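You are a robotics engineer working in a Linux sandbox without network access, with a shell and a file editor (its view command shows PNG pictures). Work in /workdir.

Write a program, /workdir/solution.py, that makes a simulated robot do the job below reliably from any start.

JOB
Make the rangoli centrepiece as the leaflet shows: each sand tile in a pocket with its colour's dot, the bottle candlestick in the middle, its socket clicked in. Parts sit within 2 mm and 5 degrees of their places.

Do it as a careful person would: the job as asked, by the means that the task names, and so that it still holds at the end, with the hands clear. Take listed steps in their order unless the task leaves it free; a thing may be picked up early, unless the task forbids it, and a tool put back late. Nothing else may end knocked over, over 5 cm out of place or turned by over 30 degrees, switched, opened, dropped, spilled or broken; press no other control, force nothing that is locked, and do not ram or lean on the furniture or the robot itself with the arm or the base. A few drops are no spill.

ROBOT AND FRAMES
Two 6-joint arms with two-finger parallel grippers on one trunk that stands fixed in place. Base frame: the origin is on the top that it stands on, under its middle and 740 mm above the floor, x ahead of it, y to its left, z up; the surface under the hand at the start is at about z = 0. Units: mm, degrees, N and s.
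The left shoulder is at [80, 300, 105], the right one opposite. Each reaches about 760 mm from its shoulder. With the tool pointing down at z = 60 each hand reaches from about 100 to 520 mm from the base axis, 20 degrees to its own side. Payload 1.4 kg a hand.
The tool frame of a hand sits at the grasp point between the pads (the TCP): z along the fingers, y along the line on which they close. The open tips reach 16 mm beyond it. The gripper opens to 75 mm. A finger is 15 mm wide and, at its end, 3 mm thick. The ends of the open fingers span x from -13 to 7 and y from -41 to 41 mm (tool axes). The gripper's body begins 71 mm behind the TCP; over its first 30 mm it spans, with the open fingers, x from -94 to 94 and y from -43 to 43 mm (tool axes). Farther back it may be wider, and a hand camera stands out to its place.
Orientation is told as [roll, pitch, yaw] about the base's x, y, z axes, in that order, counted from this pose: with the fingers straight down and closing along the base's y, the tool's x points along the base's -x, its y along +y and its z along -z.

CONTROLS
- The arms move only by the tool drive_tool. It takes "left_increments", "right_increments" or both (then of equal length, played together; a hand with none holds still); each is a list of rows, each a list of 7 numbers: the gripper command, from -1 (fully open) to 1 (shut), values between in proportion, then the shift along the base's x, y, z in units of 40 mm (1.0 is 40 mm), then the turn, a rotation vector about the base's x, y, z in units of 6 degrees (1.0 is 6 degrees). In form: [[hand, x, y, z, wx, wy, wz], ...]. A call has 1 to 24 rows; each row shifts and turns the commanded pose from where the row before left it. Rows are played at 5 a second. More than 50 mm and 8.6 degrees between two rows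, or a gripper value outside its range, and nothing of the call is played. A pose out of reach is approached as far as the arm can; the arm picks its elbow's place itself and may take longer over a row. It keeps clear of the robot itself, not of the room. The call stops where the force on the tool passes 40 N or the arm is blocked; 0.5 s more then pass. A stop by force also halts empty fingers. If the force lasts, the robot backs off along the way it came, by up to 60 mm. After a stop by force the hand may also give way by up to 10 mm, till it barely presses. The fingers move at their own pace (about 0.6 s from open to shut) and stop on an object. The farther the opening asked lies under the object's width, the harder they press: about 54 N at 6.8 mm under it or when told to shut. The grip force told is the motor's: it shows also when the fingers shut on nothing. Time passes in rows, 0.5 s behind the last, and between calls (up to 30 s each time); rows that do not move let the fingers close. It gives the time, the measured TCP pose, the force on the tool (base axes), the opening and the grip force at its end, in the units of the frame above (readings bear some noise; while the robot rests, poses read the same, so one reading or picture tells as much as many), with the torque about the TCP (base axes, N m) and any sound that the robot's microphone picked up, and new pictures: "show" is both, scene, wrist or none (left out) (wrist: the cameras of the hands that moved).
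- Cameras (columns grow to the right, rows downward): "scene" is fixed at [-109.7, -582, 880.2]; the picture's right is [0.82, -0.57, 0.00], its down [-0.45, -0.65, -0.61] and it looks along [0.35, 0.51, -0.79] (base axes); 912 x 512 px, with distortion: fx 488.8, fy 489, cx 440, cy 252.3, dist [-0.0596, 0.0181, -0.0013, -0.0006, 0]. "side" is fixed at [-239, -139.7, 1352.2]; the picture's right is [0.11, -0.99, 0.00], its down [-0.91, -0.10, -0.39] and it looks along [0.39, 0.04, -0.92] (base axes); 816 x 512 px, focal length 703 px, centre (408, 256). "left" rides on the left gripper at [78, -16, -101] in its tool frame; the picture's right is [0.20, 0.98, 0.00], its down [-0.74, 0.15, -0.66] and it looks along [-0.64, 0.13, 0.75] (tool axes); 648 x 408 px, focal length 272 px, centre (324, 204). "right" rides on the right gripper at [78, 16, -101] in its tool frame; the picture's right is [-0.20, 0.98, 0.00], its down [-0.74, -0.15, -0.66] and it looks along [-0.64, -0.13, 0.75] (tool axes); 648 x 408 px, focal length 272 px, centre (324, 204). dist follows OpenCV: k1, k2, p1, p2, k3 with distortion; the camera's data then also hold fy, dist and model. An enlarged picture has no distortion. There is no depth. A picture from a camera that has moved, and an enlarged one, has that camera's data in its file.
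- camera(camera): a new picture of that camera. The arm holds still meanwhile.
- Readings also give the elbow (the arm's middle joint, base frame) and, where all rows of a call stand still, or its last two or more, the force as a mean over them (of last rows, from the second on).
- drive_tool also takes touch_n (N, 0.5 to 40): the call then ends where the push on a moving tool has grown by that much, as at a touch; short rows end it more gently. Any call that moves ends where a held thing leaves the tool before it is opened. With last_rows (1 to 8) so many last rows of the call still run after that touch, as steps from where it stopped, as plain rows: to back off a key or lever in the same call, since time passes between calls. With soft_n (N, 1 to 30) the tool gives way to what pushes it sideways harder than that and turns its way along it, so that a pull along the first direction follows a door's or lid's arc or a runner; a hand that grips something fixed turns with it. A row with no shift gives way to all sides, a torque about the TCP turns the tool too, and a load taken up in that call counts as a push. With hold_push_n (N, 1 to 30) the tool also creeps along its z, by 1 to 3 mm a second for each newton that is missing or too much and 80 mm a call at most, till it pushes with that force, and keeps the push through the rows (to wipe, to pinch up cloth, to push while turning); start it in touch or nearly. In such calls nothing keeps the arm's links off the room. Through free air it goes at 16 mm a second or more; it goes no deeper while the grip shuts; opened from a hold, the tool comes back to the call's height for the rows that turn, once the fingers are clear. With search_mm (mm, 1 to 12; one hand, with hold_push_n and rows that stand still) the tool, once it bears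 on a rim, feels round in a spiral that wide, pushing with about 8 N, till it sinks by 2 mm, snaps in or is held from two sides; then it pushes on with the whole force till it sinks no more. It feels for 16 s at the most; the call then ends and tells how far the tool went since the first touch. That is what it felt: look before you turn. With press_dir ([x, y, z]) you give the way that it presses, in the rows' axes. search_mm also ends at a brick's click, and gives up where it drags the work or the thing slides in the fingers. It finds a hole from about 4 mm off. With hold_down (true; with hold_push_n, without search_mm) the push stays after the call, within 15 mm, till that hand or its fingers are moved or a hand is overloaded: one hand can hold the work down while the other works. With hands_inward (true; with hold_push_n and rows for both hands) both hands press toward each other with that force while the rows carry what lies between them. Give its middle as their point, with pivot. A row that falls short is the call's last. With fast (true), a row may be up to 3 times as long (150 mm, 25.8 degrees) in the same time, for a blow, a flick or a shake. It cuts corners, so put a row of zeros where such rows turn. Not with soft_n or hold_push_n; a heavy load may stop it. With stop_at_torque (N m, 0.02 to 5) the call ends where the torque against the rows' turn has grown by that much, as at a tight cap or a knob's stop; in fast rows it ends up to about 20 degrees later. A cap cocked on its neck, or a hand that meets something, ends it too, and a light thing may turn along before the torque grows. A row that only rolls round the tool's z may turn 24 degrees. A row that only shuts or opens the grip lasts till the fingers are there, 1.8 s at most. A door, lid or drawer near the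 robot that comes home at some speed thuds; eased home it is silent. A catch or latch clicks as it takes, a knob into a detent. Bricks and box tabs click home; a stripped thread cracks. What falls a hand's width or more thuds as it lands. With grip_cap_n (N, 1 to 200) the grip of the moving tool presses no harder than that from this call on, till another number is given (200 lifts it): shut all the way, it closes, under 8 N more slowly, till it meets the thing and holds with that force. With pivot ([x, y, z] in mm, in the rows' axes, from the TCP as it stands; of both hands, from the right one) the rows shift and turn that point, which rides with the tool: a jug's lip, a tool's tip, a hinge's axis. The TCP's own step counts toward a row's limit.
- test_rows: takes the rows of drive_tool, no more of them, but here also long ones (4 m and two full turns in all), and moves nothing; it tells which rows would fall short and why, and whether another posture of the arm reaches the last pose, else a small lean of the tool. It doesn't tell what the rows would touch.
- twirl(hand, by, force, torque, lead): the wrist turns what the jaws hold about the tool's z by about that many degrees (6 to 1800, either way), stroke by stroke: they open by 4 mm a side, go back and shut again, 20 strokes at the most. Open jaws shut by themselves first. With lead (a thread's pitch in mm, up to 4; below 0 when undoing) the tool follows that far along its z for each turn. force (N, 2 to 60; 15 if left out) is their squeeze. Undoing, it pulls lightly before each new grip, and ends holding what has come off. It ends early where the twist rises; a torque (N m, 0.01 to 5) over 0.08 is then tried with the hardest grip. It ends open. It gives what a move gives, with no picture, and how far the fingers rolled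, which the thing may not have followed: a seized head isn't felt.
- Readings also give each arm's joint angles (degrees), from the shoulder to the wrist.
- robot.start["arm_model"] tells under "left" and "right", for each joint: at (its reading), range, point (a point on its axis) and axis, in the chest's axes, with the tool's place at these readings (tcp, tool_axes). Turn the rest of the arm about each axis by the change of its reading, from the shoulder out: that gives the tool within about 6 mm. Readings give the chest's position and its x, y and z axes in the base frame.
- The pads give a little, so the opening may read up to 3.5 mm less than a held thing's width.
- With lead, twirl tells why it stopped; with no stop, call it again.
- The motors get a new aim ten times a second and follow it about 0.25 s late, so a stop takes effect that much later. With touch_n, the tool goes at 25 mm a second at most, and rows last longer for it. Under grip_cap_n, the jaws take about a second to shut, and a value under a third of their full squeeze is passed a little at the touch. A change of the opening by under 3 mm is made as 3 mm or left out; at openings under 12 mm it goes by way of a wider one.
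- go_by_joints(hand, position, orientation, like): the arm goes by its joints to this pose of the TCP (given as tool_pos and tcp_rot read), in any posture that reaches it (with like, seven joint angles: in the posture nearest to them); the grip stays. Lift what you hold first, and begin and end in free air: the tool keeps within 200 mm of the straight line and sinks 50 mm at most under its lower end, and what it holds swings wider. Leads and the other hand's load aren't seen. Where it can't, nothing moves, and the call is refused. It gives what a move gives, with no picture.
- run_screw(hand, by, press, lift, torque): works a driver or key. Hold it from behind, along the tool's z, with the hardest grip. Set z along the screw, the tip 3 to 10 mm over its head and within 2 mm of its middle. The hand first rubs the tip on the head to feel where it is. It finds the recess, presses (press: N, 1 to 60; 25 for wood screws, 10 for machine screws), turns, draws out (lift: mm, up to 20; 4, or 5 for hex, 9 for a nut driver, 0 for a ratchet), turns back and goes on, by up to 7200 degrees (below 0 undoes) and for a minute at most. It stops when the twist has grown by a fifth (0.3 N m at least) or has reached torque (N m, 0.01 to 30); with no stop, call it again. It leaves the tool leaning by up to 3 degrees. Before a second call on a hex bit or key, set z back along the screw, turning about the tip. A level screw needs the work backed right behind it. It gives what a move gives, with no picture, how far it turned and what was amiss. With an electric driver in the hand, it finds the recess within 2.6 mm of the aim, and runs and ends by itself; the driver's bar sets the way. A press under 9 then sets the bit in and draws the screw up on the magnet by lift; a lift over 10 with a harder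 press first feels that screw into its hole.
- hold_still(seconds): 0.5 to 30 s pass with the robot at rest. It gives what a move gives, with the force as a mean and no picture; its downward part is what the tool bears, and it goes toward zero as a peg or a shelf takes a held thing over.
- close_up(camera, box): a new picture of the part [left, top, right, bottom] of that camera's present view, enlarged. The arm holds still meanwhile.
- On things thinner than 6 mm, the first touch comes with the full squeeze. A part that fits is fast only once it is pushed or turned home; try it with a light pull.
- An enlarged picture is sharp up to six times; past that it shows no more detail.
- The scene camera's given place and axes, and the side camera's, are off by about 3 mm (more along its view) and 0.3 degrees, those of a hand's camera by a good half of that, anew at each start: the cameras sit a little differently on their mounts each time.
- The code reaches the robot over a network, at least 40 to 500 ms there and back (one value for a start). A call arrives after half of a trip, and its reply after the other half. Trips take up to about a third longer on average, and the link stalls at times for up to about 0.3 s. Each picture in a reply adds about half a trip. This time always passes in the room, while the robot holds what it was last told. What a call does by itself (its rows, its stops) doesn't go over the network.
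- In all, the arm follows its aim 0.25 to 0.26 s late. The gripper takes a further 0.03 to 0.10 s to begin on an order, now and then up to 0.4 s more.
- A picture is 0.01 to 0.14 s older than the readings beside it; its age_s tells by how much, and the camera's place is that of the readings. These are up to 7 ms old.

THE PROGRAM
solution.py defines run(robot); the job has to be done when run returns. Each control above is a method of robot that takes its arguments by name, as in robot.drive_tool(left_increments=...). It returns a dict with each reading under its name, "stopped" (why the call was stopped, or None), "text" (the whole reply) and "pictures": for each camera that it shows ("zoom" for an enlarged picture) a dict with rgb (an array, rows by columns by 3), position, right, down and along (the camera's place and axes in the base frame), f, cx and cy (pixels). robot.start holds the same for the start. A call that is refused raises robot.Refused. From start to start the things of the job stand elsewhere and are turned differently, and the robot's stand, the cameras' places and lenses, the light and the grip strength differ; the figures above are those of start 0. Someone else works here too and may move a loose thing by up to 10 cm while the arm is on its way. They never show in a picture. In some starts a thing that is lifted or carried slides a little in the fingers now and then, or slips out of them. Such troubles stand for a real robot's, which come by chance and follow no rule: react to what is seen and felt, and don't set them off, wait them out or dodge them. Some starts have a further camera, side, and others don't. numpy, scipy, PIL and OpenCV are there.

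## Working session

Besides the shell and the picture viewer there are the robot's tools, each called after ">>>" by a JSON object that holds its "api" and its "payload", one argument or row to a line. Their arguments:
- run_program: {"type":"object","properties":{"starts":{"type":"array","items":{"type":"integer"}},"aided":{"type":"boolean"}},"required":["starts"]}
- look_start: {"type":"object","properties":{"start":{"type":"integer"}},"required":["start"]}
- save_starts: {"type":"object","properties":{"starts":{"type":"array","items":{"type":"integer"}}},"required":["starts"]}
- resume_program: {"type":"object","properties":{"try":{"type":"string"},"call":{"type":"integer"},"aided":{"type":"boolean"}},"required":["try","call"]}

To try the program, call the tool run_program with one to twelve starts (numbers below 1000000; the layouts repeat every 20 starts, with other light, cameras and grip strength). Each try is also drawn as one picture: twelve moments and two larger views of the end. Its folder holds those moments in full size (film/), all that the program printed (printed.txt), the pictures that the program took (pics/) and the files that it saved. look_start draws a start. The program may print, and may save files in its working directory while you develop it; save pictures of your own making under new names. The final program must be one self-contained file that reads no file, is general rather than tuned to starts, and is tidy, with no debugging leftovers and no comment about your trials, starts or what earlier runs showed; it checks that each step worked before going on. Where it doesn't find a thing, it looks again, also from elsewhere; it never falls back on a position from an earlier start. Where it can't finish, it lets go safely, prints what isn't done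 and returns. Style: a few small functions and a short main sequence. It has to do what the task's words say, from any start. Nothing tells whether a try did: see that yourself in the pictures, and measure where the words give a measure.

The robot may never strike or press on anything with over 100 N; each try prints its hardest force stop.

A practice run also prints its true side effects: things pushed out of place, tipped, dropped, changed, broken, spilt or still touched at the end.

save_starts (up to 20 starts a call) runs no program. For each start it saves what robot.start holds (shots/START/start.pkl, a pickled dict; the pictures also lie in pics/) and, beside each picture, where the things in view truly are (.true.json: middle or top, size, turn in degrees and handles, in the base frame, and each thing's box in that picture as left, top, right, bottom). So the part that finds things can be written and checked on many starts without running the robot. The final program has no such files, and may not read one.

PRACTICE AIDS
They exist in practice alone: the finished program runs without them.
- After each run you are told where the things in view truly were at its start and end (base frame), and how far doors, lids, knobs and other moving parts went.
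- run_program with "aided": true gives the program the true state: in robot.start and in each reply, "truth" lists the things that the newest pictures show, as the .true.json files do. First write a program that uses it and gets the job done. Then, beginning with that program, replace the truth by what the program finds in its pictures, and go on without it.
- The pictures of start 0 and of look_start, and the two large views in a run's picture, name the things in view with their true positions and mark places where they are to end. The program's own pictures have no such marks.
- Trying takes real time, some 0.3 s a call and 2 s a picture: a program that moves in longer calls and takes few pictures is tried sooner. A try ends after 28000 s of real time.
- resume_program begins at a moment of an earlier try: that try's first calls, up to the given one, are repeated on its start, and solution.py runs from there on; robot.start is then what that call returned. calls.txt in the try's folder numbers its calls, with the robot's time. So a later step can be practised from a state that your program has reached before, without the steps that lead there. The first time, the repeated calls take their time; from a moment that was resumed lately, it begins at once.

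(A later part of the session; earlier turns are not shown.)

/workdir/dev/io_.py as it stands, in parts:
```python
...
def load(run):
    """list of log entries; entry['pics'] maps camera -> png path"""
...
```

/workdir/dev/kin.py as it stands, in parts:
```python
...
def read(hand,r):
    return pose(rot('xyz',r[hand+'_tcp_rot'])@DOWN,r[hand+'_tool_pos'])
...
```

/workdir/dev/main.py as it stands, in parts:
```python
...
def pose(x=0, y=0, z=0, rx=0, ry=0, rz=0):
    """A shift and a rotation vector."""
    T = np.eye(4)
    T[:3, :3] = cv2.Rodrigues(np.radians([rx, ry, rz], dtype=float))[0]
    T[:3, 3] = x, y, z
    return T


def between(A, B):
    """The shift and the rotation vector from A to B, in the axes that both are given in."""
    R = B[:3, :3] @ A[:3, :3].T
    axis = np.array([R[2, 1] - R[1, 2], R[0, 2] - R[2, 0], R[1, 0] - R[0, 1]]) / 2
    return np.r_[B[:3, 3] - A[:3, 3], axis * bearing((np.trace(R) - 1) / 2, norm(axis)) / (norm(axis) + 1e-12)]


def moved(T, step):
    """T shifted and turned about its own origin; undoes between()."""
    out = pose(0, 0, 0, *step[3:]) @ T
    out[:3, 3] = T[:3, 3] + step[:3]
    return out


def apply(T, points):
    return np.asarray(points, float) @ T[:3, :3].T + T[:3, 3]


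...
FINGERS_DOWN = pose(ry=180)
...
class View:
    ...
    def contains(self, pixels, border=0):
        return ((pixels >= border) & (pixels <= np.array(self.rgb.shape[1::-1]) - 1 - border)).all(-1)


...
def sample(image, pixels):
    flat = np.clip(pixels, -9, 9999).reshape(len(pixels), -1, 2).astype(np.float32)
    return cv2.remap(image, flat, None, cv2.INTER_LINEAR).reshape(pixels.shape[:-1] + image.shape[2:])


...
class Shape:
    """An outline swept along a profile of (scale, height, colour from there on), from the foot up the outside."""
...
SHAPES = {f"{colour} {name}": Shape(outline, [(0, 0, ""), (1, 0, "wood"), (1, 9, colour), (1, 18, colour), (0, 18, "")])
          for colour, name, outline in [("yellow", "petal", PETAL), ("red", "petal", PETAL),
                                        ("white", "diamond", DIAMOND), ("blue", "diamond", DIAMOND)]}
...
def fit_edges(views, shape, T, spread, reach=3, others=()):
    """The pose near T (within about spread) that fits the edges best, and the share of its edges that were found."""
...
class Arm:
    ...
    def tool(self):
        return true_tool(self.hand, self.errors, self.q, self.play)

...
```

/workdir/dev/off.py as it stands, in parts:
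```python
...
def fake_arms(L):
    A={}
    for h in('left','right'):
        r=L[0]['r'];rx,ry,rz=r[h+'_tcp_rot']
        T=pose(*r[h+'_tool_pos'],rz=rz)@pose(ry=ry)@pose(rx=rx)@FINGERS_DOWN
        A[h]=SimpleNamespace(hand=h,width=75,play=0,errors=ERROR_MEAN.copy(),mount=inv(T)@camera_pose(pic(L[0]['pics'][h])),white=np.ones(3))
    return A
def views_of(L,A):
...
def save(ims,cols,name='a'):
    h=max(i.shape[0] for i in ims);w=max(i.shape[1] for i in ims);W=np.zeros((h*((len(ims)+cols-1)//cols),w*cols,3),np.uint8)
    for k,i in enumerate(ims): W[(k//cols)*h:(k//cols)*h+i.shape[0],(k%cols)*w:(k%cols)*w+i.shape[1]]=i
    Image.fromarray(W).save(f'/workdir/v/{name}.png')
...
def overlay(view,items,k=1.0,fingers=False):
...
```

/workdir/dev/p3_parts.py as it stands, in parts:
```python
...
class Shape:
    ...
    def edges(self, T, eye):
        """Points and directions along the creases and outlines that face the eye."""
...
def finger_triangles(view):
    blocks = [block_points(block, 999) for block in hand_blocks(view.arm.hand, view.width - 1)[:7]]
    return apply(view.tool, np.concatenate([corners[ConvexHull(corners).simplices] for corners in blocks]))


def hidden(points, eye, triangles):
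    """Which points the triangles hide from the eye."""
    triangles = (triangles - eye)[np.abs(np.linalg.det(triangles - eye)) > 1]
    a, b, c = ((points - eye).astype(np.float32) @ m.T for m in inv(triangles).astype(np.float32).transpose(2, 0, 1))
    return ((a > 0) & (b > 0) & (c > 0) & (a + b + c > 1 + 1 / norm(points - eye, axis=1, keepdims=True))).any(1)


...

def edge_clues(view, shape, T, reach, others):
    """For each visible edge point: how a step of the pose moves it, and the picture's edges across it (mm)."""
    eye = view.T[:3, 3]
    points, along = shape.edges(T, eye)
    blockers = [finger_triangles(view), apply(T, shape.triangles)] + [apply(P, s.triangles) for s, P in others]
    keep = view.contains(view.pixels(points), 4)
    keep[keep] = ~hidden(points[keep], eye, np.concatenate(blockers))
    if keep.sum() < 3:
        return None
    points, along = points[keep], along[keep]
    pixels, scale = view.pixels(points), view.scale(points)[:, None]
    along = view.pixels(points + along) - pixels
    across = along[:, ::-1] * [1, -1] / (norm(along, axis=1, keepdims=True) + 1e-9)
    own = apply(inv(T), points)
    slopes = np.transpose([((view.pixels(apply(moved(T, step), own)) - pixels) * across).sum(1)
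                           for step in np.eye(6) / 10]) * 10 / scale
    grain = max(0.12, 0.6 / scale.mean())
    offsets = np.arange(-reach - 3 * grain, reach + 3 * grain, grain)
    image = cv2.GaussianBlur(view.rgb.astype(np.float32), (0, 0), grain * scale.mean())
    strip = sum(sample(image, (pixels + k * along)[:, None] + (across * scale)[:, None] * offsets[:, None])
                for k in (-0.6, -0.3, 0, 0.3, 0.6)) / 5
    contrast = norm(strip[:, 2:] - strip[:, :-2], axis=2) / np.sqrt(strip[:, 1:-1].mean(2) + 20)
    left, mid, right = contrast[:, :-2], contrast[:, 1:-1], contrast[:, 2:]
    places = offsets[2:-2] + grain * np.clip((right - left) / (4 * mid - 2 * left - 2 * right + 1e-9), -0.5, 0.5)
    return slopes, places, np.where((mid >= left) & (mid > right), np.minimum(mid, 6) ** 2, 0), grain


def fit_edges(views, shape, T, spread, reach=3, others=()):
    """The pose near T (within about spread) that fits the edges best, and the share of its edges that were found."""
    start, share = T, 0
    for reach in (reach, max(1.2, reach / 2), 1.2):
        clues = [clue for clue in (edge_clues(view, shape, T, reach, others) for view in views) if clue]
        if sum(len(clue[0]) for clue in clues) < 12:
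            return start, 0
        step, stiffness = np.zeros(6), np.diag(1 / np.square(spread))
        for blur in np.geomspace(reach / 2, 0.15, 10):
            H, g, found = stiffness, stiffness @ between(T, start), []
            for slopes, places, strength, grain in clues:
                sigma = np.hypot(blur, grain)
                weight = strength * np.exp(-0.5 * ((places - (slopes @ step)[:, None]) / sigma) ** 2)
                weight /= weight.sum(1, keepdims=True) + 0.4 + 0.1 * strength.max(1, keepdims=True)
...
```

>>> {"api": "run_program", "payload": {
  "starts": [0]
}}

```text
start 0: the program ran to its end; ended at 94 s after 89 calls; force stops 0; side effects: rangoli petal3 is still touched; picture: runs/008_start0/film.png
truly, at the start (base frame, mm): rangoli slate middle [241.0, -96.0, 10.0], turned 93.0 degrees; red petal tile middle [257.0, 219.0, 15.0], turned -8.0 degrees; yellow petal tile middle [336.0, 154.0, 15.0], turned 28.0 degrees; red petal tile middle [441.0, 219.0, 15.0], turned 9.0 degrees; yellow petal tile middle [288.0, 96.0, 15.0], turned -10.0 degrees; red petal tile middle [320.0, 281.0, 15.0], turned -29.0 degrees; yellow petal tile middle [441.0, 103.0, 15.0], turned -8.0 degrees; blue diamond tile middle [362.0, 92.0, 15.0], turned 179.0 degrees; white diamond tile middle [189.0, 199.0, 9.0], turned 113.0 degrees; blue diamond tile middle [441.0, 161.0, 15.0], turned 6.0 degrees; white diamond tile middle [257.0, 161.0, 15.0], turned 3.0 degrees; blue diamond tile middle [179.0, 269.0, 9.0], turned -105.0 degrees; white diamond tile middle [419.0, 271.0, 15.0], turned -8.0 degrees; striped stubby bottle middle [344.0, -362.0, 81.0], turned -106.0 degrees; orange neck ring middle [471.0, -424.0, 6.0],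 turned -1.0 degrees; drip dish middle [224.0, -480.0, 12.0], turned 138.0 degrees
truly, at the end (base frame, mm): rangoli slate middle [241.0, -96.0, 10.0], turned 93.0 degrees; red petal tile middle [257.0, 219.0, 15.0], turned -8.0 degrees; yellow petal tile middle [336.0, 154.0, 15.0], turned 28.0 degrees; red petal tile middle [441.0, 219.0, 15.0], turned 9.0 degrees; yellow petal tile middle [298.0, -88.0, 40.0], turned 5.0 degrees; red petal tile middle [320.0, 281.0, 15.0], turned -29.0 degrees; yellow petal tile middle [441.0, 103.0, 15.0], turned -8.0 degrees; blue diamond tile middle [362.0, 92.0, 15.0], turned 179.0 degrees; white diamond tile middle [189.0, 199.0, 9.0], turned 113.0 degrees; blue diamond tile middle [441.0, 161.0, 15.0], turned 6.0 degrees; white diamond tile middle [257.0, 161.0, 15.0], turned 3.0 degrees; blue diamond tile middle [179.0, 269.0, 9.0], turned -105.0 degrees; white diamond tile middle [419.0, 271.0, 15.0], turned -8.0 degrees; striped stubby bottle middle [344.0, -362.0, 81.0], turned -106.0 degrees; orange neck ring middle [471.0, -424.0, 6.0], turned -1.0 degrees; drip dish middle [224.0, -480.0, 12.0], turned 138.0 degrees
, 13.47, -2.34, 2.69, 2.13, 2.99]
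 held [-0.74, -0.19, 0.85, -0.51, -1.16, -1.25] 0.87
2 1 S [236.19, -96.43, 20.37, -0.04, 0.0, 3.64] err [-0.97, -0.38, 7.43, -0.41, -1.22, -1.16] aim [-29.5, 13.86, -1.23, 2.62, 2.25, 3.04]
 held [0.58, 0.16, -0.53, 0.42, 0.64, 1.07] 0.83
2 2 S [236.51, -95.9, 20.28, 0.01, 0.11, 3.72] err [-0.61, -1.58, 8.06, 0.09, 0.22, 0.46] aim [-29.7, 14.12, -1.43, 2.94, 2.69, 3.37]
   down [-0.71, -1.57, 6.38, 0.17, 0.25, 0.4] [0.0, 0.8, 1.1] [-29.9, 14.02, -2.03, 2.85, 2.59, 3.36]
   down [-1.04, -1.12, 4.41, 0.26, 0.35, 0.41] [1.7, -2.7, 0.8] [-29.6, 13.62, -2.03, 2.76, 2.48, 3.35]
   down [-1.33, -0.77, 3.82, 0.16, 0.34, 0.5] [3.9, -5.7, 4.5] [-29.3, 13.22, -3.43, 2.86, 2.49, 3.26]
   down [-1.63, -0.84, 3.41, -0.04, 0.33, 0.48] [3.9, -5.0, 6.1] [-29.0, 13.22, -5.03, 3.06, 2.5, 3.28]
   down [-2.09, -1.12, 2.64, -0.25, 0.52, 0.47] [-5.8, 7.9, 3.9] [-28.6, 13.42, -6.23, 3.27, 2.32, 3.29]
   down [-2.42, -1.27, 2.16, -0.35, 0.61, 0.57] [3.0, -3.6, 7.6] [-28.3, 13.52, -7.73, 3.38, 2.23, 3.19]
  END held [-0.13, -0.0, -0.01, -0.36, -1.11, -1.07] 0.86 err [-0.72, -0.21, 3.07, -0.84, -0.39, -0.25] dS [-1.71, -0.66, -1.39, 0.16, -0.05, -0.29]
 held [0.5, -0.03, -0.27, 0.34, 0.77, 1.95] 0.79
3 0 S [235.24, -96.73, 19.57, 0.0, 0.17, 3.58] err [16.98, -10.57, 5.41, -1.16, -0.93, 0.55] aim [-13.72, 11.74, 6.48, 1.56, 1.74, 1.68]
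 held [0.18, 0.01, 0.03, -0.01, -0.55, -0.29] 0.83
3 1 S [233.71, -95.4, 20.49, 0.22, 0.49, 3.49] err [10.9, -9.18, 4.8, -1.83, -3.2, 0.1] aim [-21.84, 19.08, 8.66, 3.24, 4.12, 1.38]
 held [-0.34, -0.07, 0.36, 0.08, 0.32, -0.08] 0.83
3 2 S [235.44, -96.15, 20.41, 0.02, 0.13, 3.63] err [-11.48, 5.34, 6.41, 1.6, 2.95, -0.37] aim [-13.55, 14.94, 10.4, 2.06, 1.83, 1.56]
   down [-11.64, 5.14, 5.92, 1.62, 2.9, -0.44] [3.4, -4.5, 4.9] [-13.55, 14.64, 9.4, 1.96, 1.83, 1.56]
   down [-12.01, 5.18, 5.58, 1.33, 2.79, -0.42] [3.9, -4.4, 6.5] [-13.55, 14.24, 7.7, 2.26, 1.94, 1.47]
   down [-12.06, 4.96, 4.97, 1.23, 2.78, -0.45] [3.0, -4.0, 9.6] [-13.65, 14.34, 6.3, 2.36, 1.94, 1.47]
   down [-12.02, 4.92, 4.67, 1.23, 2.79, -0.46] [3.1, -2.5, 10.0] [-13.75, 14.34, 4.6, 2.36, 1.94, 1.47]
   down [-12.61, 4.69, 4.39, 1.03, 2.88, -0.51] [3.9, -3.1, 11.9] [-13.45, 14.34, 2.9, 2.56, 1.85, 1.47]
   down [-12.76, 4.56, 4.08, 0.93, 2.87, -0.46] [2.6, -4.9, 14.5] [-12.95, 14.64, 1.2, 2.66, 1.85, 1.48]
  END held [0.06, 0.04, -0.04, 0.09, -0.1, 0.02] 0.86 err [-12.6, 4.28, 6.04, 0.75, 2.83, -0.31] dS [-0.39, 0.05, -2.07, 0.2, 0.07, -0.08]
```

```bash
cd /workdir && head -c 5500 runs/008_start0/printed.txt; python3 - <<'E'
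import json
for l in open('/workdir/runs/008_start0/log.jsonl'):
    e=json.loads(l)
    t=e['r'].get('text','')
    extra=[x for x in t.split('\n') if not x.startswith(('time','left_','right_','chest'))]
    if e['n']<32: print(e['n'],e['call'],e['r'].get('left_joint angles'),e['r'].get('stopped'),' '.join(extra)[:200])
E
```

```text
tile [283.36, 97.45, 5.0, 0.36, -0.94, -10.18] 0.9948979591836735
[0.06, 0.16, -0.19, 0.13, -0.06, 0.11]
time_s: 21.4
left_tool_pos: [294.1, 91.0, 34.0]
left_tcp_rot: [0.4, -12.9, -13.3]
left_force: [0.3, -0.8, 0.4]
left_mean force: [-0.03, -0.61, 0.31]
left_torque: [0.01, 0.04, -0.01]
left_width: 28.4
left_grip_force: 53.7
left_joint angles: [41.5, 10.5, 0.0, 113.2, 45.1, 96.4, 27.6]
left_elbow: [110.9, 255.0, 364.9]
right_tool_pos: [165.0, -298.1, 217.5]
right_tcp_rot: [0.1, -39.8, 0.1]
right_force: [0.2, -1.1, -0.4]
right_mean force: [0.31, -0.87, 0.64]
right_torque: [0.04, 0.04, 0.01]
right_width: 75.1
right_grip_force: 0.2
right_joint angles: [2.6, -55.2, 0.0, 115.1, 80.3, 91.5, 1.9]
right_elbow: [-136.2, -309.2, 256.1]
left joints allow a turn about the tool's z of: [150.0, -90.0]
chest position: [-0.1, -0.1, 105.0]
chest axes: [[1.0, 0.0, 0.0], [0.0, 1.0, 0.0], [0.0, 0.0, 1.0]]
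held [-0.65, 1.01, -0.01, 0.7, -0.22, 0.02] 0.9590643274853801
 held [0.06, -0.07, -0.02, -0.16, -1.11, -0.07] 0.98
0 0 S [236.71, -96.13, 20.48, -0.02, -0.01, 3.73] err [-1.19, 0.84, 11.28, -0.18, -0.95, -0.22] aim [1.74, -0.72, 0.14, 0.05, -0.14, 0.2]
 held [-0.16, -0.04, 0.2, -0.18, -0.11, 0.17] 0.98
0 1 S [236.34, -96.28, 20.15, -0.02, 0.08, 3.7] err [-0.29, -1.87, 9.84, -0.45, -0.5, 0.31] aim [1.06, 0.26, -1.17, 0.36, 0.22, -0.07]
 held [0.2, 0.05, -0.33, -0.48, -2.32, -2.06] 0.88
0 2 S [236.36, -96.26, 20.11, -0.02, 0.09, 3.68] err [0.26, 0.37, 7.52, -0.37, -2.13, -2.11] aim [1.23, -0.22, -0.75, 0.27, 0.07, 0.03]
   down [0.14, 0.64, 6.27, -0.3, -2.17, -2.1] [0.0, -0.8, 1.3] [1.23, -0.12, -1.65, 0.17, 0.07, 0.01]
   down [0.33, 0.47, 2.56, -0.3, -2.17, -2.1] [-2.0, 5.3, -0.9] [1.03, 0.08, 0.05, 0.17, 0.07, 0.01]
   down [0.22, 0.67, 0.77, -0.3, -2.17, -2.11] [-3.2, 3.8, -1.6] [1.13, -0.12, -0.15, 0.17, 0.07, 0.01]
   down [0.41, 0.62, -0.53, -0.3, -2.17, -2.12] [0.3, -0.9, 0.9] [0.83, -0.12, -0.85, 0.17, 0.07, 0.01]
   down [0.42, 0.59, -0.94, -0.4, -2.17, -2.14] [2.1, -4.2, 5.1] [0.83, -0.12, -2.45, 0.27, 0.07, 0.03]
   down [0.54, 0.74, -1.43, -0.3, -2.17, -2.12] [-0.4, -1.0, 5.6] [0.73, -0.22, -3.95, 0.17, 0.07, 0.01]
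  END held [-0.63, -0.79, 0.69, -2.28, -0.05, 0.09] 0.79 err [0.2, -0.35, -0.08, -2.7, -2.23, -1.93] dS [-0.18, 0.15, -0.82, 0.07, -0.0, -0.02]
 held [1.0, 0.75, -1.02, 2.12, -0.55, -0.29] 0.83
1 0 S [226.86, -83.8, 13.84, -0.03, 0.08, 3.6] err [31.14, -14.81, 12.09, -1.19, -3.03, -3.54] aim [-29.26, 14.08, -1.36, 3.09, 2.58, 3.09]
 held [0.19, 0.01, -0.11, 0.01, -0.08, 0.13] 0.83
1 1 S [234.03, -95.19, 20.14, 0.25, 0.41, 3.53] err [2.5, 7.28, 5.33, -1.28, -1.74, 0.51] aim [-36.64, 18.89, -4.94, 4.1, 4.17, 2.92]
 held [0.02, -0.01, 0.0, -0.04, -0.14, -0.08] 0.81
1 2 S [234.77, -96.2, 20.3, 0.01, 0.25, 3.54] err [-5.3, 6.53, 6.15, 1.41, 1.17, -0.06] aim [-33.87, 13.74, -3.66, 2.98, 3.26, 2.95]
   down [-6.23, 6.64, 5.62, 1.32, 1.3, -0.13] [4.0, -5.3, 5.8] [-31.67, 13.64, -4.46, 3.11, 2.76, 2.95]
   down [-6.42, 6.45, 5.21, 1.32, 1.3, -0.13] [3.6, -4.7, 7.0] [-31.47, 13.84, -6.06, 3.11, 2.76, 2.95]
   down [-6.77, 6.05, 4.67, 1.03, 1.19, -0.16] [3.4, -3.9, 9.9] [-31.07, 14.14, -7.56, 3.4, 2.88, 2.97]
   down [-6.75, 6.04, 4.27, 1.03, 1.19, -0.19] [2.6, -3.4, 11.3] [-31.27, 14.04, -9.16, 3.4, 2.88, 2.97]
   down [-6.94, 6.03, 3.96, 0.93, 1.19, -0.24] [3.1, -4.2, 14.9] [-31.37, 13.84, -10.86, 3.5, 2.89, 2.98]
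   down [-7.25, 6.17, 3.06, 0.83, 1.18, -0.21] [1.9, -2.6, 16.4] [-30.77, 13.84, -11.96, 3.6, 2.89, 2.99]
  END held [0.04, 0.02, 0.18, 0.27, -0.52, 0.09] 0.83 err [-7.34, 5.81, 5.68, 0.85, 0.7, -0.06] dS [0.1, 0.11, -2.38, 0.23, 0.01, 0.02]
 held [0.09, 0.04, -0.18, 0.14, 0.02, -0.04] 0.81
2 0 S [236.77, -96.36, 20.51, -0.04, -0.01, 3.69] err [30.39, -13.82, 12.86, -2.58, -1.7, -3.09] aim [-30.61, 13.47, -2.34, 2.69, 2.13, 2.99]
 held [-0.74, -0.19, 0.85, -0.51, -1.16, -1.25] 0.87
2 1 S [236.19, -96.43, 20.37, -0.04, 0.0, 3.64] err [-0.97, -0.38, 7.43, -0.41, -1.22, -1.16] aim [-29.5, 13.86, -1.23, 2.62, 2.25, 3.04]
 held [0.58, 0.16, -0.53, 0.42, 0.64, 1.07] 0.83
2 2 S [236.51, -95.9, 20.28, 0.01, 0.11, 3.72] err [-0.61, -1.58, 8.06, 0.09, 0.22, 0.46] aim [-29.7, 14.12, -1.43, 2.94, 2.69, 3.37]
   down [-0.71, -1.57, 6.38, 0.17, 0.25, 0.4] [0.0, 0.8, 1.1] [-29.9, 14.02, -2.03, 2.85, 2.59, 3.36]
   down [-1.04, -1.12, 4.41, 0.26, 0.35, 0.41] [1.7, -2.7, 0.8] [-29.6, 13.62, -2.03, 2.76, 2.48, 3.35]
   down [-1.33, -0.77, 3.82, 0.16, 0.34, 0.5] [3.9, -5.7, 4.5] [-29.3, 13.22, -3.43, 2.86, 2.49, 3.26]
   down [-1.63, -0.84, 3.41, -0.04, 0.33, 0.48] [3.9, -5.0, 6.1] [-29.0, 13.22, -5.03, 3.06, 2.5, 3.28]
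   down [-2.09, -1.12, 2.64, -0.25, 0.52, 0.47] [-5.8, 7.9, 3.9] [-28.6, 13.42, -6.23, 3.27, 2.32, 3.29]
   down [-2.42, -1.27, 2.16, -0.35, 0.61, 0.57] [3.0, -3.6, 7.6] [-28.3, 13.52, -7.73, 3.38, 2.23, 3.19]
  END held [-0.13, -0.0, -0.01, -0.36, -1.11, -1.07] 0.86 err [-0.72, -0.21, 3.07, -0.84, -0.39, -0.25] dS [-1.71, -0.66, -1.39, 0.16, -0.05, -0.29]
 held [0.5, -0.03, -0.27, 0.34, 0.77, 1.95] 0.79
3 0 S [235.24, -96.73, 19.57, 0.0, 0.17, 3.58] err [16.98, -10.57, 5.41, -1.16, -0.93, 0.55] aim [-13.72, 11.74, 6.48, 1.56, 1.74, 1.68]
 held [0.18, 0.01, 0.03, -0.01, -0.55, -0.29] 0.83
3 1 S [233.71, -95.4, 20.49, 0.22, 0.49, 3.49] err [10.9, -9.18, 4.8, -1.83, -3.2, 0.1] aim [-21.84, 19.08, 8.66, 3.24, 4.12, 1.38]
 held [-0.34, -0.07, 0.36, 0.08, 0.32, -0.08] 0.83
3 2 S [235.44, -96.15, 20.41, 0.02, 0.13, 3.63] err [-11.48, 5.34, 6.41, 1.6, 2.95, -0.37] aim [-13.55, 14.94, 10.4, 2.06, 1.83, 10 start [0.2, 24.9, 0.0, 72.5, 82.3, 89.9, 0.3] None 
1 drive_tool [1.1, -54.8, 0.0, 115.1, 79.8, 90.8, 0.7] None left joints allow a turn about the tool's z of: [40.0, -40.0]
2 drive_tool [1.0, -54.8, 0.0, 115.1, 79.8, 90.8, 0.7] None right joints allow a turn about the tool's z of: [40.0, -40.0]
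3 drive_tool [41.8, 8.1, 0.0, 107.9, 53.3, 95.4, 27.9] None left joints allow a turn about the tool's z of: [150.0, -90.0]
4 close_up None None 3.47 times; it has an f, cx and cy of its own
5 drive_tool [41.7, 9.4, 0.0, 111.5, 47.7, 96.2, 27.8] None left joints allow a turn about the tool's z of: [150.0, -90.0]
6 drive_tool [41.8, 9.3, 0.0, 111.9, 47.6, 96.6, 27.8] None left joints allow a turn about the tool's z of: [150.0, -90.0]
7 drive_tool [41.8, 9.3, 0.0, 111.9, 47.7, 96.5, 27.5] None left joints allow a turn about the tool's z of: [150.0, -90.0]
8 drive_tool [41.6, 10.3, 0.0, 113.1, 45.3, 96.1, 27.4] None left joints allow a turn about the tool's z of: [150.0, -90.0]
9 drive_tool [41.5, 10.4, 0.0, 113.4, 45.0, 96.1, 27.6] None left joints allow a turn about the tool's z of: [150.0, -90.0]
10 drive_tool [41.5, 10.5, 0.0, 113.2, 45.1, 96.5, 27.6] None left joints allow a turn about the tool's z of: [150.0, -90.0]
11 drive_tool [41.5, 10.5, 0.0, 113.2, 45.1, 96.4, 27.6] None left joints allow a turn about the tool's z of: [150.0, -90.0]
12 drive_tool [41.3, 8.1, 0.0, 107.0, 53.7, 96.4, 27.4] None left joints allow a turn about the tool's z of: [150.0, -90.0]
13 close_up None None 3.16 times; it has an f, cx and cy of its own
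14 drive_tool [56.2, 53.7, 0.0, 33.8, 84.0, 98.3, 55.9] None left joints allow a turn about the tool's z of: [10.0, -60.0]
15 drive_tool [56.2, 46.1, 0.0, 54.3, 71.4, 98.3, 56.0] None left joints allow a turn about the tool's z of: [180.0, -60.0]
16 camera None None taken
17 close_up None None 3.14 times; it has an f, cx and cy of its own
18 drive_tool [55.9, 47.4, 0.0, 52.5, 72.2, 97.7, 56.2] None left joints allow a turn about the tool's z of: [180.0, -60.0]
19 camera None None taken
20 close_up None None 3.12 times; it has an f, cx and cy of its own
21 drive_tool [55.6, 48.3, 0.0, 51.5, 73.1, 97.4, 55.6] None left joints allow a turn about the tool's z of: [180.0, -60.0]
22 camera None None taken
23 close_up None None 3.11 times; it has an f, cx and cy of its own
24 drive_tool [55.6, 48.3, 0.0, 51.8, 72.9, 97.4, 55.6] None left joints allow a turn about the tool's z of: [180.0, -60.0]
25 drive_tool [55.6, 48.3, 0.0, 52.6, 72.1, 97.5, 55.6] None left joints allow a turn about the tool's z of: [180.0, -60.0]
26 drive_tool [55.6, 48.3, 0.0, 53.0, 71.8, 97.5, 55.6] None left joints allow a turn about the tool's z of: [180.0, -60.0]
27 drive_tool [55.6, 48.2, 0.0, 53.4, 71.3, 97.5, 55.6] None left joints allow a turn about the tool's z of: [180.0, -60.0]
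28 drive_tool [55.6, 48.1, 0.0, 53.7, 71.1, 97.5, 55.6] None left joints allow a turn about the tool's z of: [180.0, -60.0]
29 drive_tool [55.6, 48.2, 0.0, 53.7, 71.1, 97.5, 55.6] None left joints allow a turn about the tool's z of: [180.0, -60.0]
30 camera None None taken
31 close_up None None 3.09 times; it has an f, cx and cy of its own
```

```bash
cd /workdir/dev && python3 - <<'E'
from off import *
import pickle
E,S=pickle.load(open('/workdir/dev/cal005b.pkl','rb'))
L=load('008_start0');A=fake_arms(L)
for h in A:A[h].errors=E[h]
V=views_of(L,A)
sh=SHAPES['yellow petal']
T,s=fit_edges([V[4]],sh,pose(284,96,6,rz=-10),[5,5,3,.5,.5,10],5);ims=[overlay(V[4],[(sh,T)])]
held=inv(pose(6,0,13.5)@pose(ry=-10)@FINGERS_DOWN@pose(-1,0,-11.5))
for n in (13,17,23,31):
    v=V[n];T,s=fit_edges([v],sh,v.tool@held,[3,3,3,3,3,3],3);held=inv(v.tool)@T;print(n,between(FINGERS_DOWN,held),s);ims.append(overlay(v,[(sh,T)]))
ims.append(V[22].rgb)
save(ims,3)
E
```

```text
13 [10.11  0.71 23.64 -0.69  9.94  0.13] 0.9649122807017544
17 [11.91  0.9  21.66 -1.58  9.06  1.97] 0.8409090909090909
23 [ 9.66  0.57 24.17  1.35  4.41  3.18] 0.8333333333333334
31 [12.51 -1.33 20.94  6.41  6.48  0.9 ] 0.864406779661017
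```

View /workdir/v/a.png

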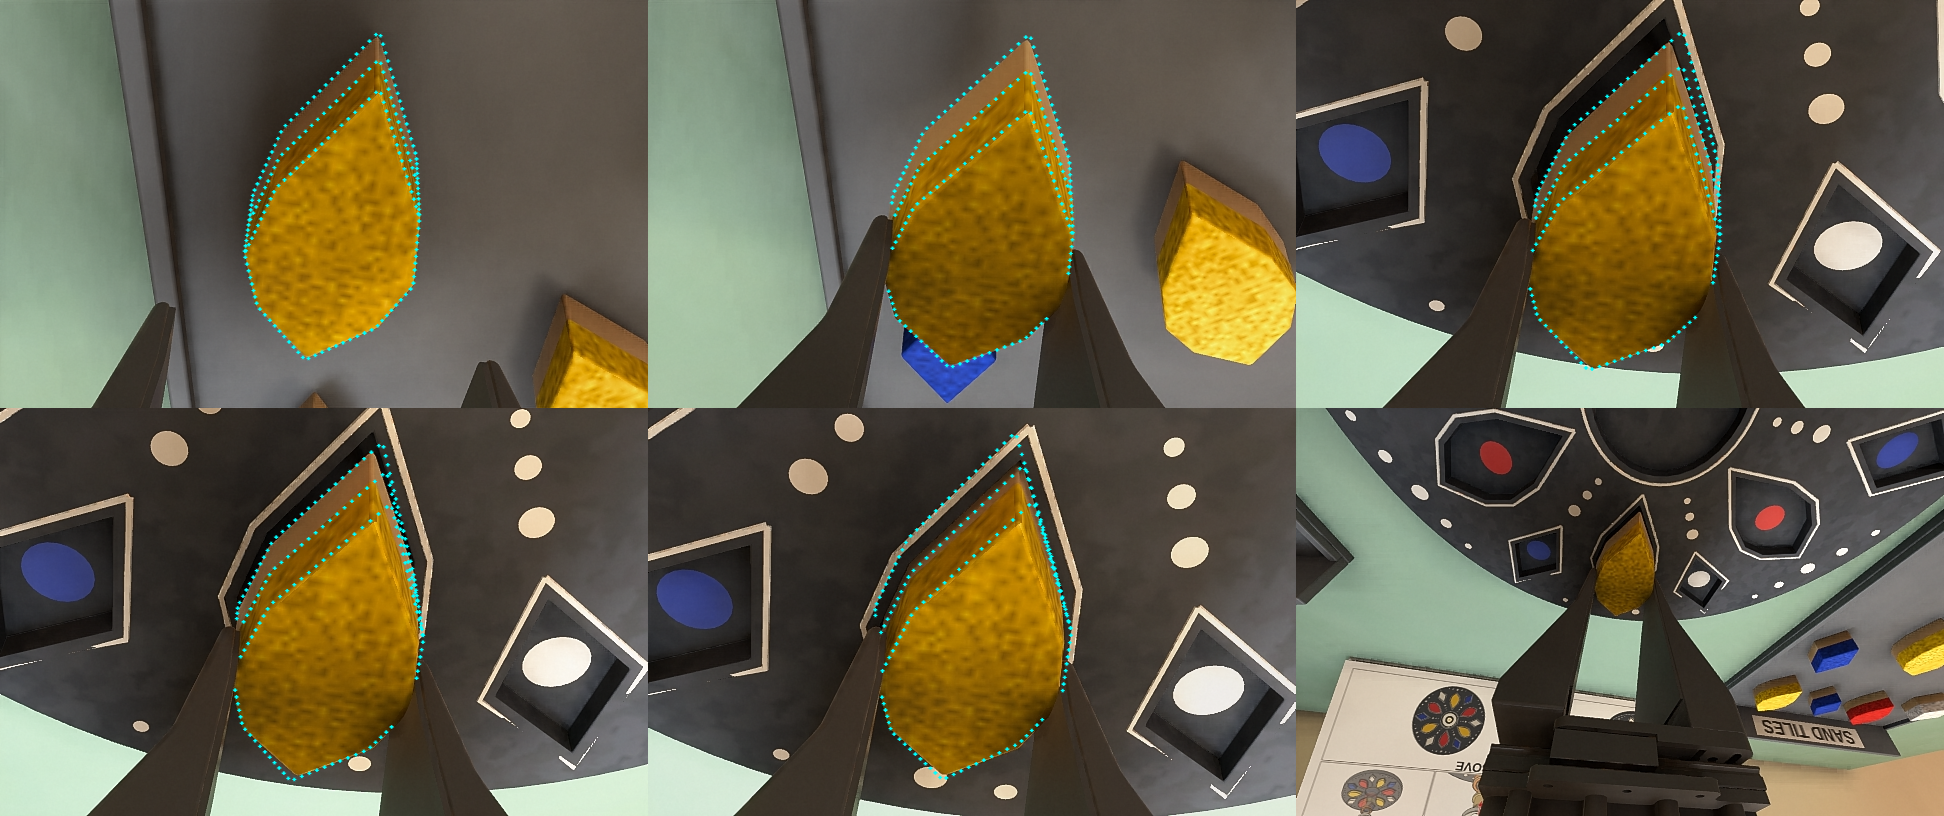

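```bash
cd /workdir/dev && python3 - <<'E'
s=open('p3_parts.py').read()
i=s.index('def edge_clues')
s=s[:i]+'''def edge_clues(view, shape, T, reach, others):
    """For each visible edge point: how a step of the pose moves it, and where (mm) and how clearly edges cross it."""
    eye = view.T[:3, 3]
    points, along = shape.edges(T, eye)
    blockers = [finger_triangles(view), apply(T, shape.triangles)] + [apply(P, s.triangles) for s, P in others]
    keep = view.contains(view.pixels(points), 4)
    keep[keep] = ~hidden(points[keep], eye, np.concatenate(blockers))
    if keep.sum() < 3:
        return np.zeros((0, 6)), np.zeros((0, 4)), np.zeros((0, 4)), np.zeros((0, 1))
    points, along = points[keep], along[keep]
    pixels, scale = view.pixels(points), view.scale(points)[:, None]
    along = view.pixels(points + along) - pixels
    across = along[:, ::-1] * [1, -1] / (norm(along, axis=1, keepdims=True) + 1e-9)
    own = apply(inv(T), points)
    slopes = np.transpose([((view.pixels(apply(moved(T, step), own)) - pixels) * across).sum(1)
                           for step in np.eye(6) / 10]) * 10 / scale
    grain = max(0.12, 0.6 / scale.mean())
    offsets = np.arange(-reach - 4 * grain, reach + 4 * grain, grain)
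    image = cv2.GaussianBlur(view.rgb.astype(np.float32), (0, 0), grain * scale.mean())
    strip = sum(sample(image, (pixels + k * along)[:, None] + (across * scale)[:, None] * offsets[:, None])
                for k in np.linspace(-1.2, 1.2, 7)) / 7
    contrast = norm(strip[:, 2:] - strip[:, :-2], axis=2) / np.sqrt(strip[:, 1:-1].mean(2) + 20)
    left, mid, right = contrast[:, :-2], contrast[:, 1:-1], contrast[:, 2:]
    places = offsets[2:-2] + grain * np.clip((right - left) / (4 * mid - 2 * left - 2 * right + 1e-9), -0.5, 0.5)
    strength = np.where((mid >= left) & (mid > right), np.minimum(mid, 4) ** 2, 0)
    strength *= mid / cv2.dilate(mid, np.ones((1, 7)))
    best = np.argsort(-strength + np.abs(places) / 10, axis=1)[:, :4]
    return slopes, np.take_along_axis(places, best, 1), np.take_along_axis(strength, best, 1), grain + 0 * scale


def fit_edges(views, shape, T, spread, reach=3, others=()):
    """The pose near T (within about spread) that fits the edges best, and the share of its edges that were found."""
    start, stiffness = T, 1 / np.square(spread)
    for reach, tries in ((reach, 60), (1.5, 12), (1.2, 1)):
        slopes, places, strength, grain = map(np.concatenate, zip(
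            *[edge_clues(view, shape, T, reach, others) for view in views]))
        if len(slopes) < 12:
            return start, 0
        steps = np.random.default_rng(0).normal(size=(tries, 6)) * np.minimum(spread, reach) * np.linspace(
            0, 0.7, tries)[:, None]
        for blur in np.geomspace(reach / 4, 0.12, 10):
            variance = blur ** 2 + grain ** 2
            weight = strength * np.exp(-0.5 * (places - (steps @ slopes.T)[..., None]) ** 2 / variance)
            support = weight.sum(2)
            weight /= (support[..., None] + 1) * variance
            H = slopes.T * weight.sum(2)[:, None] @ slopes + np.diag(stiffness)
            g = (weight * places).sum(2) @ slopes + stiffness * between(T, start)
            steps = np.linalg.solve(H, g[..., None])[..., 0]
        best = np.argmax(np.log1p(support).sum(1) - (steps - between(T, start)) ** 2 @ stiffness)
        T = moved(T, steps[best])
    return T, (support[best] > 1).mean()
'''
open('p3_parts.py','w').write(s)
E
cat > t3.py <<'E'
from off import *
import pickle,time
E,S=pickle.load(open('/workdir/dev/cal005b.pkl','rb'))
L=load('008_start0');A=fake_arms(L)
for h in A:A[h].errors=E[h]
V=views_of(L,A)
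sh=SHAPES['yellow petal'];ims=[]
held=inv(pose(6,0,13.5)@pose(ry=-10)@FINGERS_DOWN@pose(-1,0,-11.5))
for n,v in V.items():
    if n<10 or v.f<300: continue
    t=time.time();T,s=fit_edges([v],sh,v.tool@held,[2,2,2,2,2,3],3);h=inv(v.tool)@T;print(n,between(FINGERS_DOWN,h),round(s,2),round(time.time()-t,2));ims.append(overlay(v,[(sh,T)]))
save(ims[1:7],3)
E
python3 t3.py
```

```text
13 [10.12  0.72 23.64 -0.71  9.87  0.1 ] 0.93 0.04
17 [10.    0.65 23.76 -0.44  8.72  0.21] 0.97 0.04
20 [10.36  0.55 23.28 -0.15  8.9  -0.19] 0.96 0.04
23 [10.14  0.66 23.54 -0.53  8.84  0.17] 0.96 0.04
31 [10.87  0.08 22.64  1.    9.32 -0.3 ] 0.92 0.04
36 [10.04  0.67 23.81 -0.41  8.79  0.04] 0.96 0.04
39 [10.06  0.65 23.61 -0.4   8.69  0.04] 0.98 0.04
42 [10.07  0.63 23.6  -0.33  8.69  0.08] 0.96 0.04
50 [ 9.95  0.67 23.53 -0.54  7.97  0.03] 0.96 0.04
55 [ 9.93  0.74 23.7  -0.73  8.15 -0.03] 0.96 0.04
58 [10.47  0.51 22.97 -0.3   8.54 -0.31] 0.98 0.04
61 [ 9.99  0.69 23.47 -0.63  8.08  0.  ] 0.98 0.04
69 [10.    0.67 23.39 -0.66  7.99  0.05] 0.98 0.04
74 [ 9.91  0.64 23.48 -0.54  7.22 -0.29] 0.94 0.04
77 [ 9.74  0.67 23.44 -0.7   6.85 -0.08] 0.94 0.04
80 [ 9.92  0.59 23.27 -0.52  7.06 -0.24] 0.98 0.04
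88 [10.56  0.3  22.5   0.13  7.57 -0.65] 0.97 0.04
```

```bash
cd /workdir/dev && cat >> t3.py <<'E'
ims=[]
for n in (17,31):
    v=V[n];T,s=fit_edges([v],sh,v.tool@held,[2,2,2,2,2,3],3)
    ims+=[cv2.resize(v.rgb,None,fx=2.4,fy=2.4,interpolation=cv2.INTER_CUBIC)[:,530:1070] if n==17 else overlay(v,[(sh,T)],2.4)[:,530:1070]]
    if n==17: ims.append(overlay(v,[(sh,T)],2.4)[:,530:1070])
save(ims,3)
E
python3 t3.py >/dev/null
```

```text
(no output)
```

View /workdir/v/a.png

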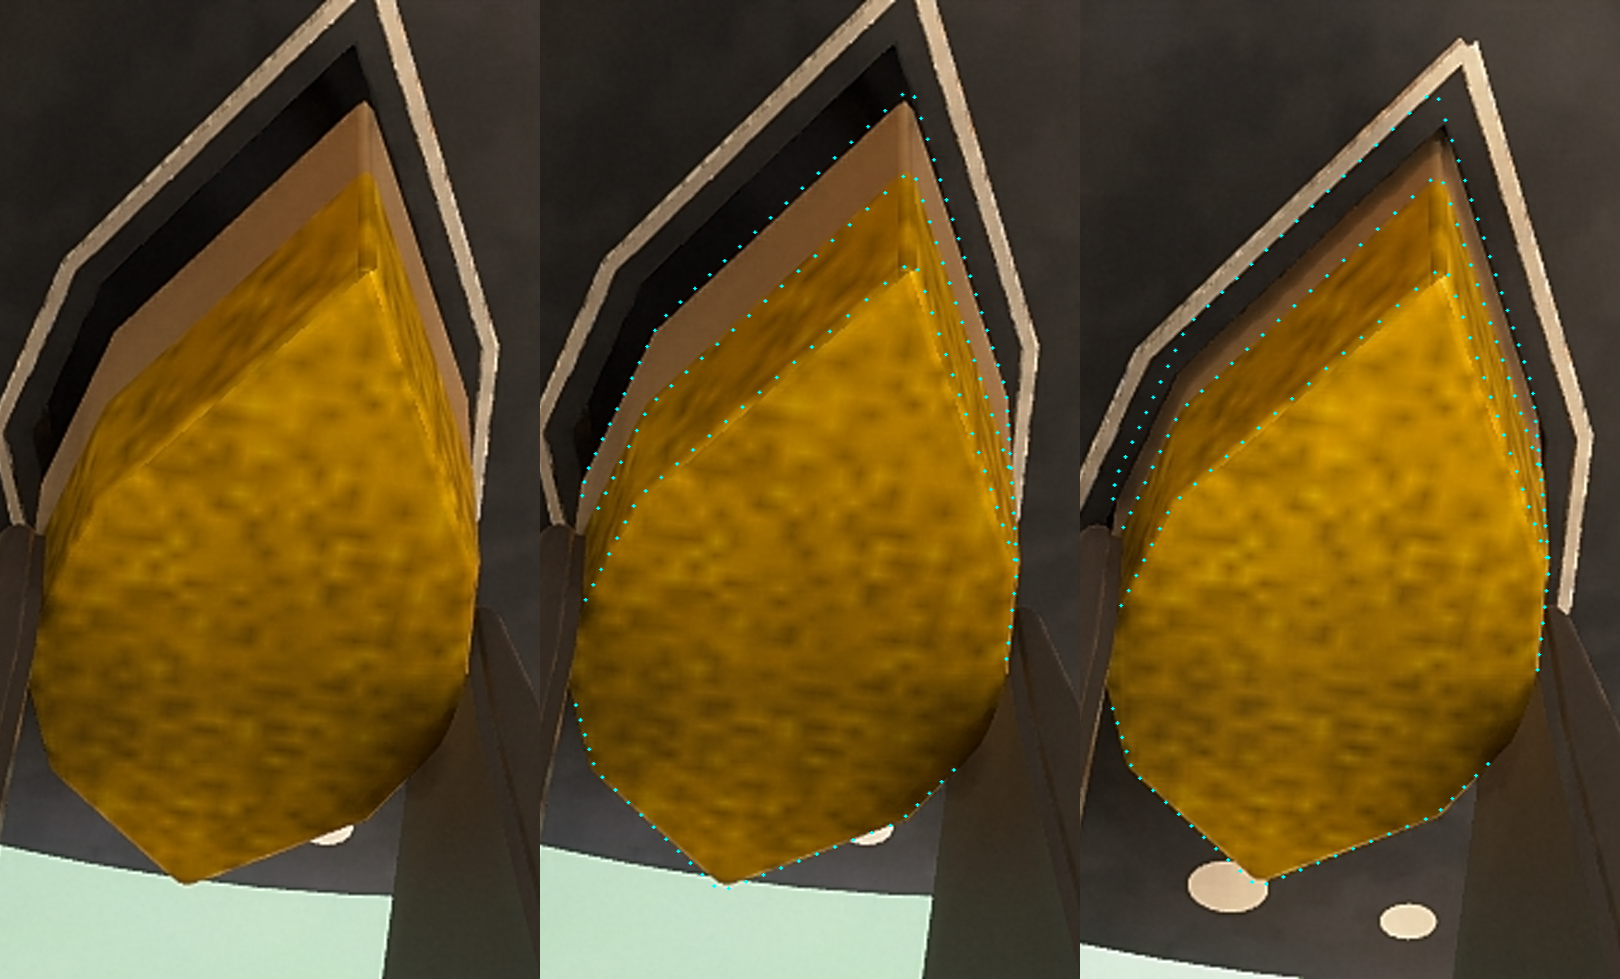

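```bash
cd /workdir/dev && cat > refine.py <<'E'
from off import *
def refine(make,p0,obs,spread=[2,2,2,2,2,3],rounds=4,prior=1.0):
    """obs: list of [views, T, others]; fits the shape parameters"""
    p=np.array(p0,float)
    for it in range(rounds):
        sh=make(p);H=np.eye(len(p))/prior**2;g=(np.array(p0)-p)/prior**2;tot=[]
        for o in obs:
            vs,T=o[0],o[1];oth=o[2] if len(o)>2 else ()
            T,s=fit_edges(vs,sh,T,spread,2.5,oth);o[1]=T;Js=[];Rs=[];Ws=[]
            for v in vs:
                eye=v.T[:3,3];P,al=sh.edges(T,eye)
                keep=v.contains(v.pixels(P),4);keep[keep]=~hidden(P[keep],eye,np.concatenate([finger_triangles(v),apply(T,sh.triangles)]+[apply(Q,s.triangles) for s,Q in oth]))
                sl,pl,st,gr=edge_clues(v,sh,T,1.5,oth)
                P,al=P[keep],al[keep];px=v.pixels(P);al=v.pixels(P+al)-px;ac=al[:,::-1]*[1,-1]/norm(al,axis=1,keepdims=True)
                J=[]
                for k in range(len(p)):
                    s2=make(p+np.eye(len(p))[k]*.01);Q,_=s2.edges(T,eye);j=cKDTree(Q).query(P)
                    J.append(((v.pixels(Q[j[1]])-px)*ac).sum(1)/v.scale(P)/.01*(j[0]<.05))
                sig=max(.2,.7*.6**it)
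                w=st*np.exp(-.5*pl**2/sig**2);w/=w.sum(1,keepdims=True)+1
                Js.append(np.c_[np.array(J).T,sl]);Ws.append(w.sum(1)/.2**2);Rs.append((w*pl).sum(1)/(w.sum(1)+1e-9))
            J,W,R=map(np.concatenate,(Js,Ws,Rs));n=len(p)
            M=J.T*W@J;b=J.T@(W*R);M[n:,n:]+=np.diag(1/np.square(spread));K=M[:n,n:]@inv(M[n:,n:])
            H+=M[:n,:n]-K@M[n:,:n];g+=b[:n]-K@b[n:];tot.append((s,np.sqrt((W*R*R).sum()/W.sum())))
        p+=np.linalg.solve(H,g);print(p,np.mean(tot,0))
    print('sd',np.sqrt(np.diag(inv(H))));return p
E
python3 - <<'E'
from refine import *
import pickle
E,S=pickle.load(open('/workdir/dev/cal005b.pkl','rb'))
L=load('008_start0');A=fake_arms(L)
for h in A:A[h].errors=E[h]
V=views_of(L,A)
held=inv(pose(6,0,13.5)@pose(ry=-10)@FINGERS_DOWN@pose(-1,0,-11.5))
def make(p):
    o=[(p[0],0),(-8,-p[1]),(6,-15),(17,-p[2]),(p[3],0),(17,p[2]),(6,15),(-8,p[1])]
    return Shape(o,[(0,0,''),(.9,0,''),(1,p[4],'wood'),(1,p[5],'y'),(1,18,'y'),(0,18,'')])
obs=[[[V[n]],V[n].tool@held] for n in (13,17,20,23,36,39,55,58)]+[[[V[4]],pose(283.4,97.4,5,rz=-10)]]
refine(make,[-28,12,11,28,1.5,9],obs,rounds=6)
for o in obs: print(between(FINGERS_DOWN,inv(o[0][0].tool)@o[1]))
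print(between(np.eye(4),obs[-1][1]))
E
```

```text
[-27.74  11.99  11.3   27.89   1.67   8.83] [0.98 0.18]
[-27.57  11.93  11.34  28.02   1.52   8.94] [0.98 0.09]
[-27.65  11.96  11.32  27.9    1.45   8.93] [0.98 0.07]
[-27.7   11.97  11.31  27.87   1.45   8.92] [0.98 0.07]
[-27.7   11.97  11.3   27.86   1.45   8.93] [0.98 0.07]
[-27.7   11.97  11.3   27.87   1.46   8.93] [0.98 0.07]
sd [0.1  0.04 0.08 0.15 0.12 0.07]
[11.06  0.41 22.72  0.04 10.37 -0.07]
[11.09  0.33 22.67  0.21  9.57 -0.18]
[11.14  0.32 22.52  0.2   9.46 -0.18]
[11.16  0.33 22.53  0.15  9.59 -0.14]
[11.06  0.37 22.77  0.11  9.57 -0.18]
[11.1   0.35 22.6   0.14  9.5  -0.19]
[10.94  0.43 22.69 -0.16  8.88 -0.24]
[11.05  0.38 22.42 -0.14  8.87 -0.3 ]
[10.65  1.58 57.91 -0.05  9.53 -0.01]
[282.06  96.98   5.66  -0.04  -0.4  -10.1 ]
```

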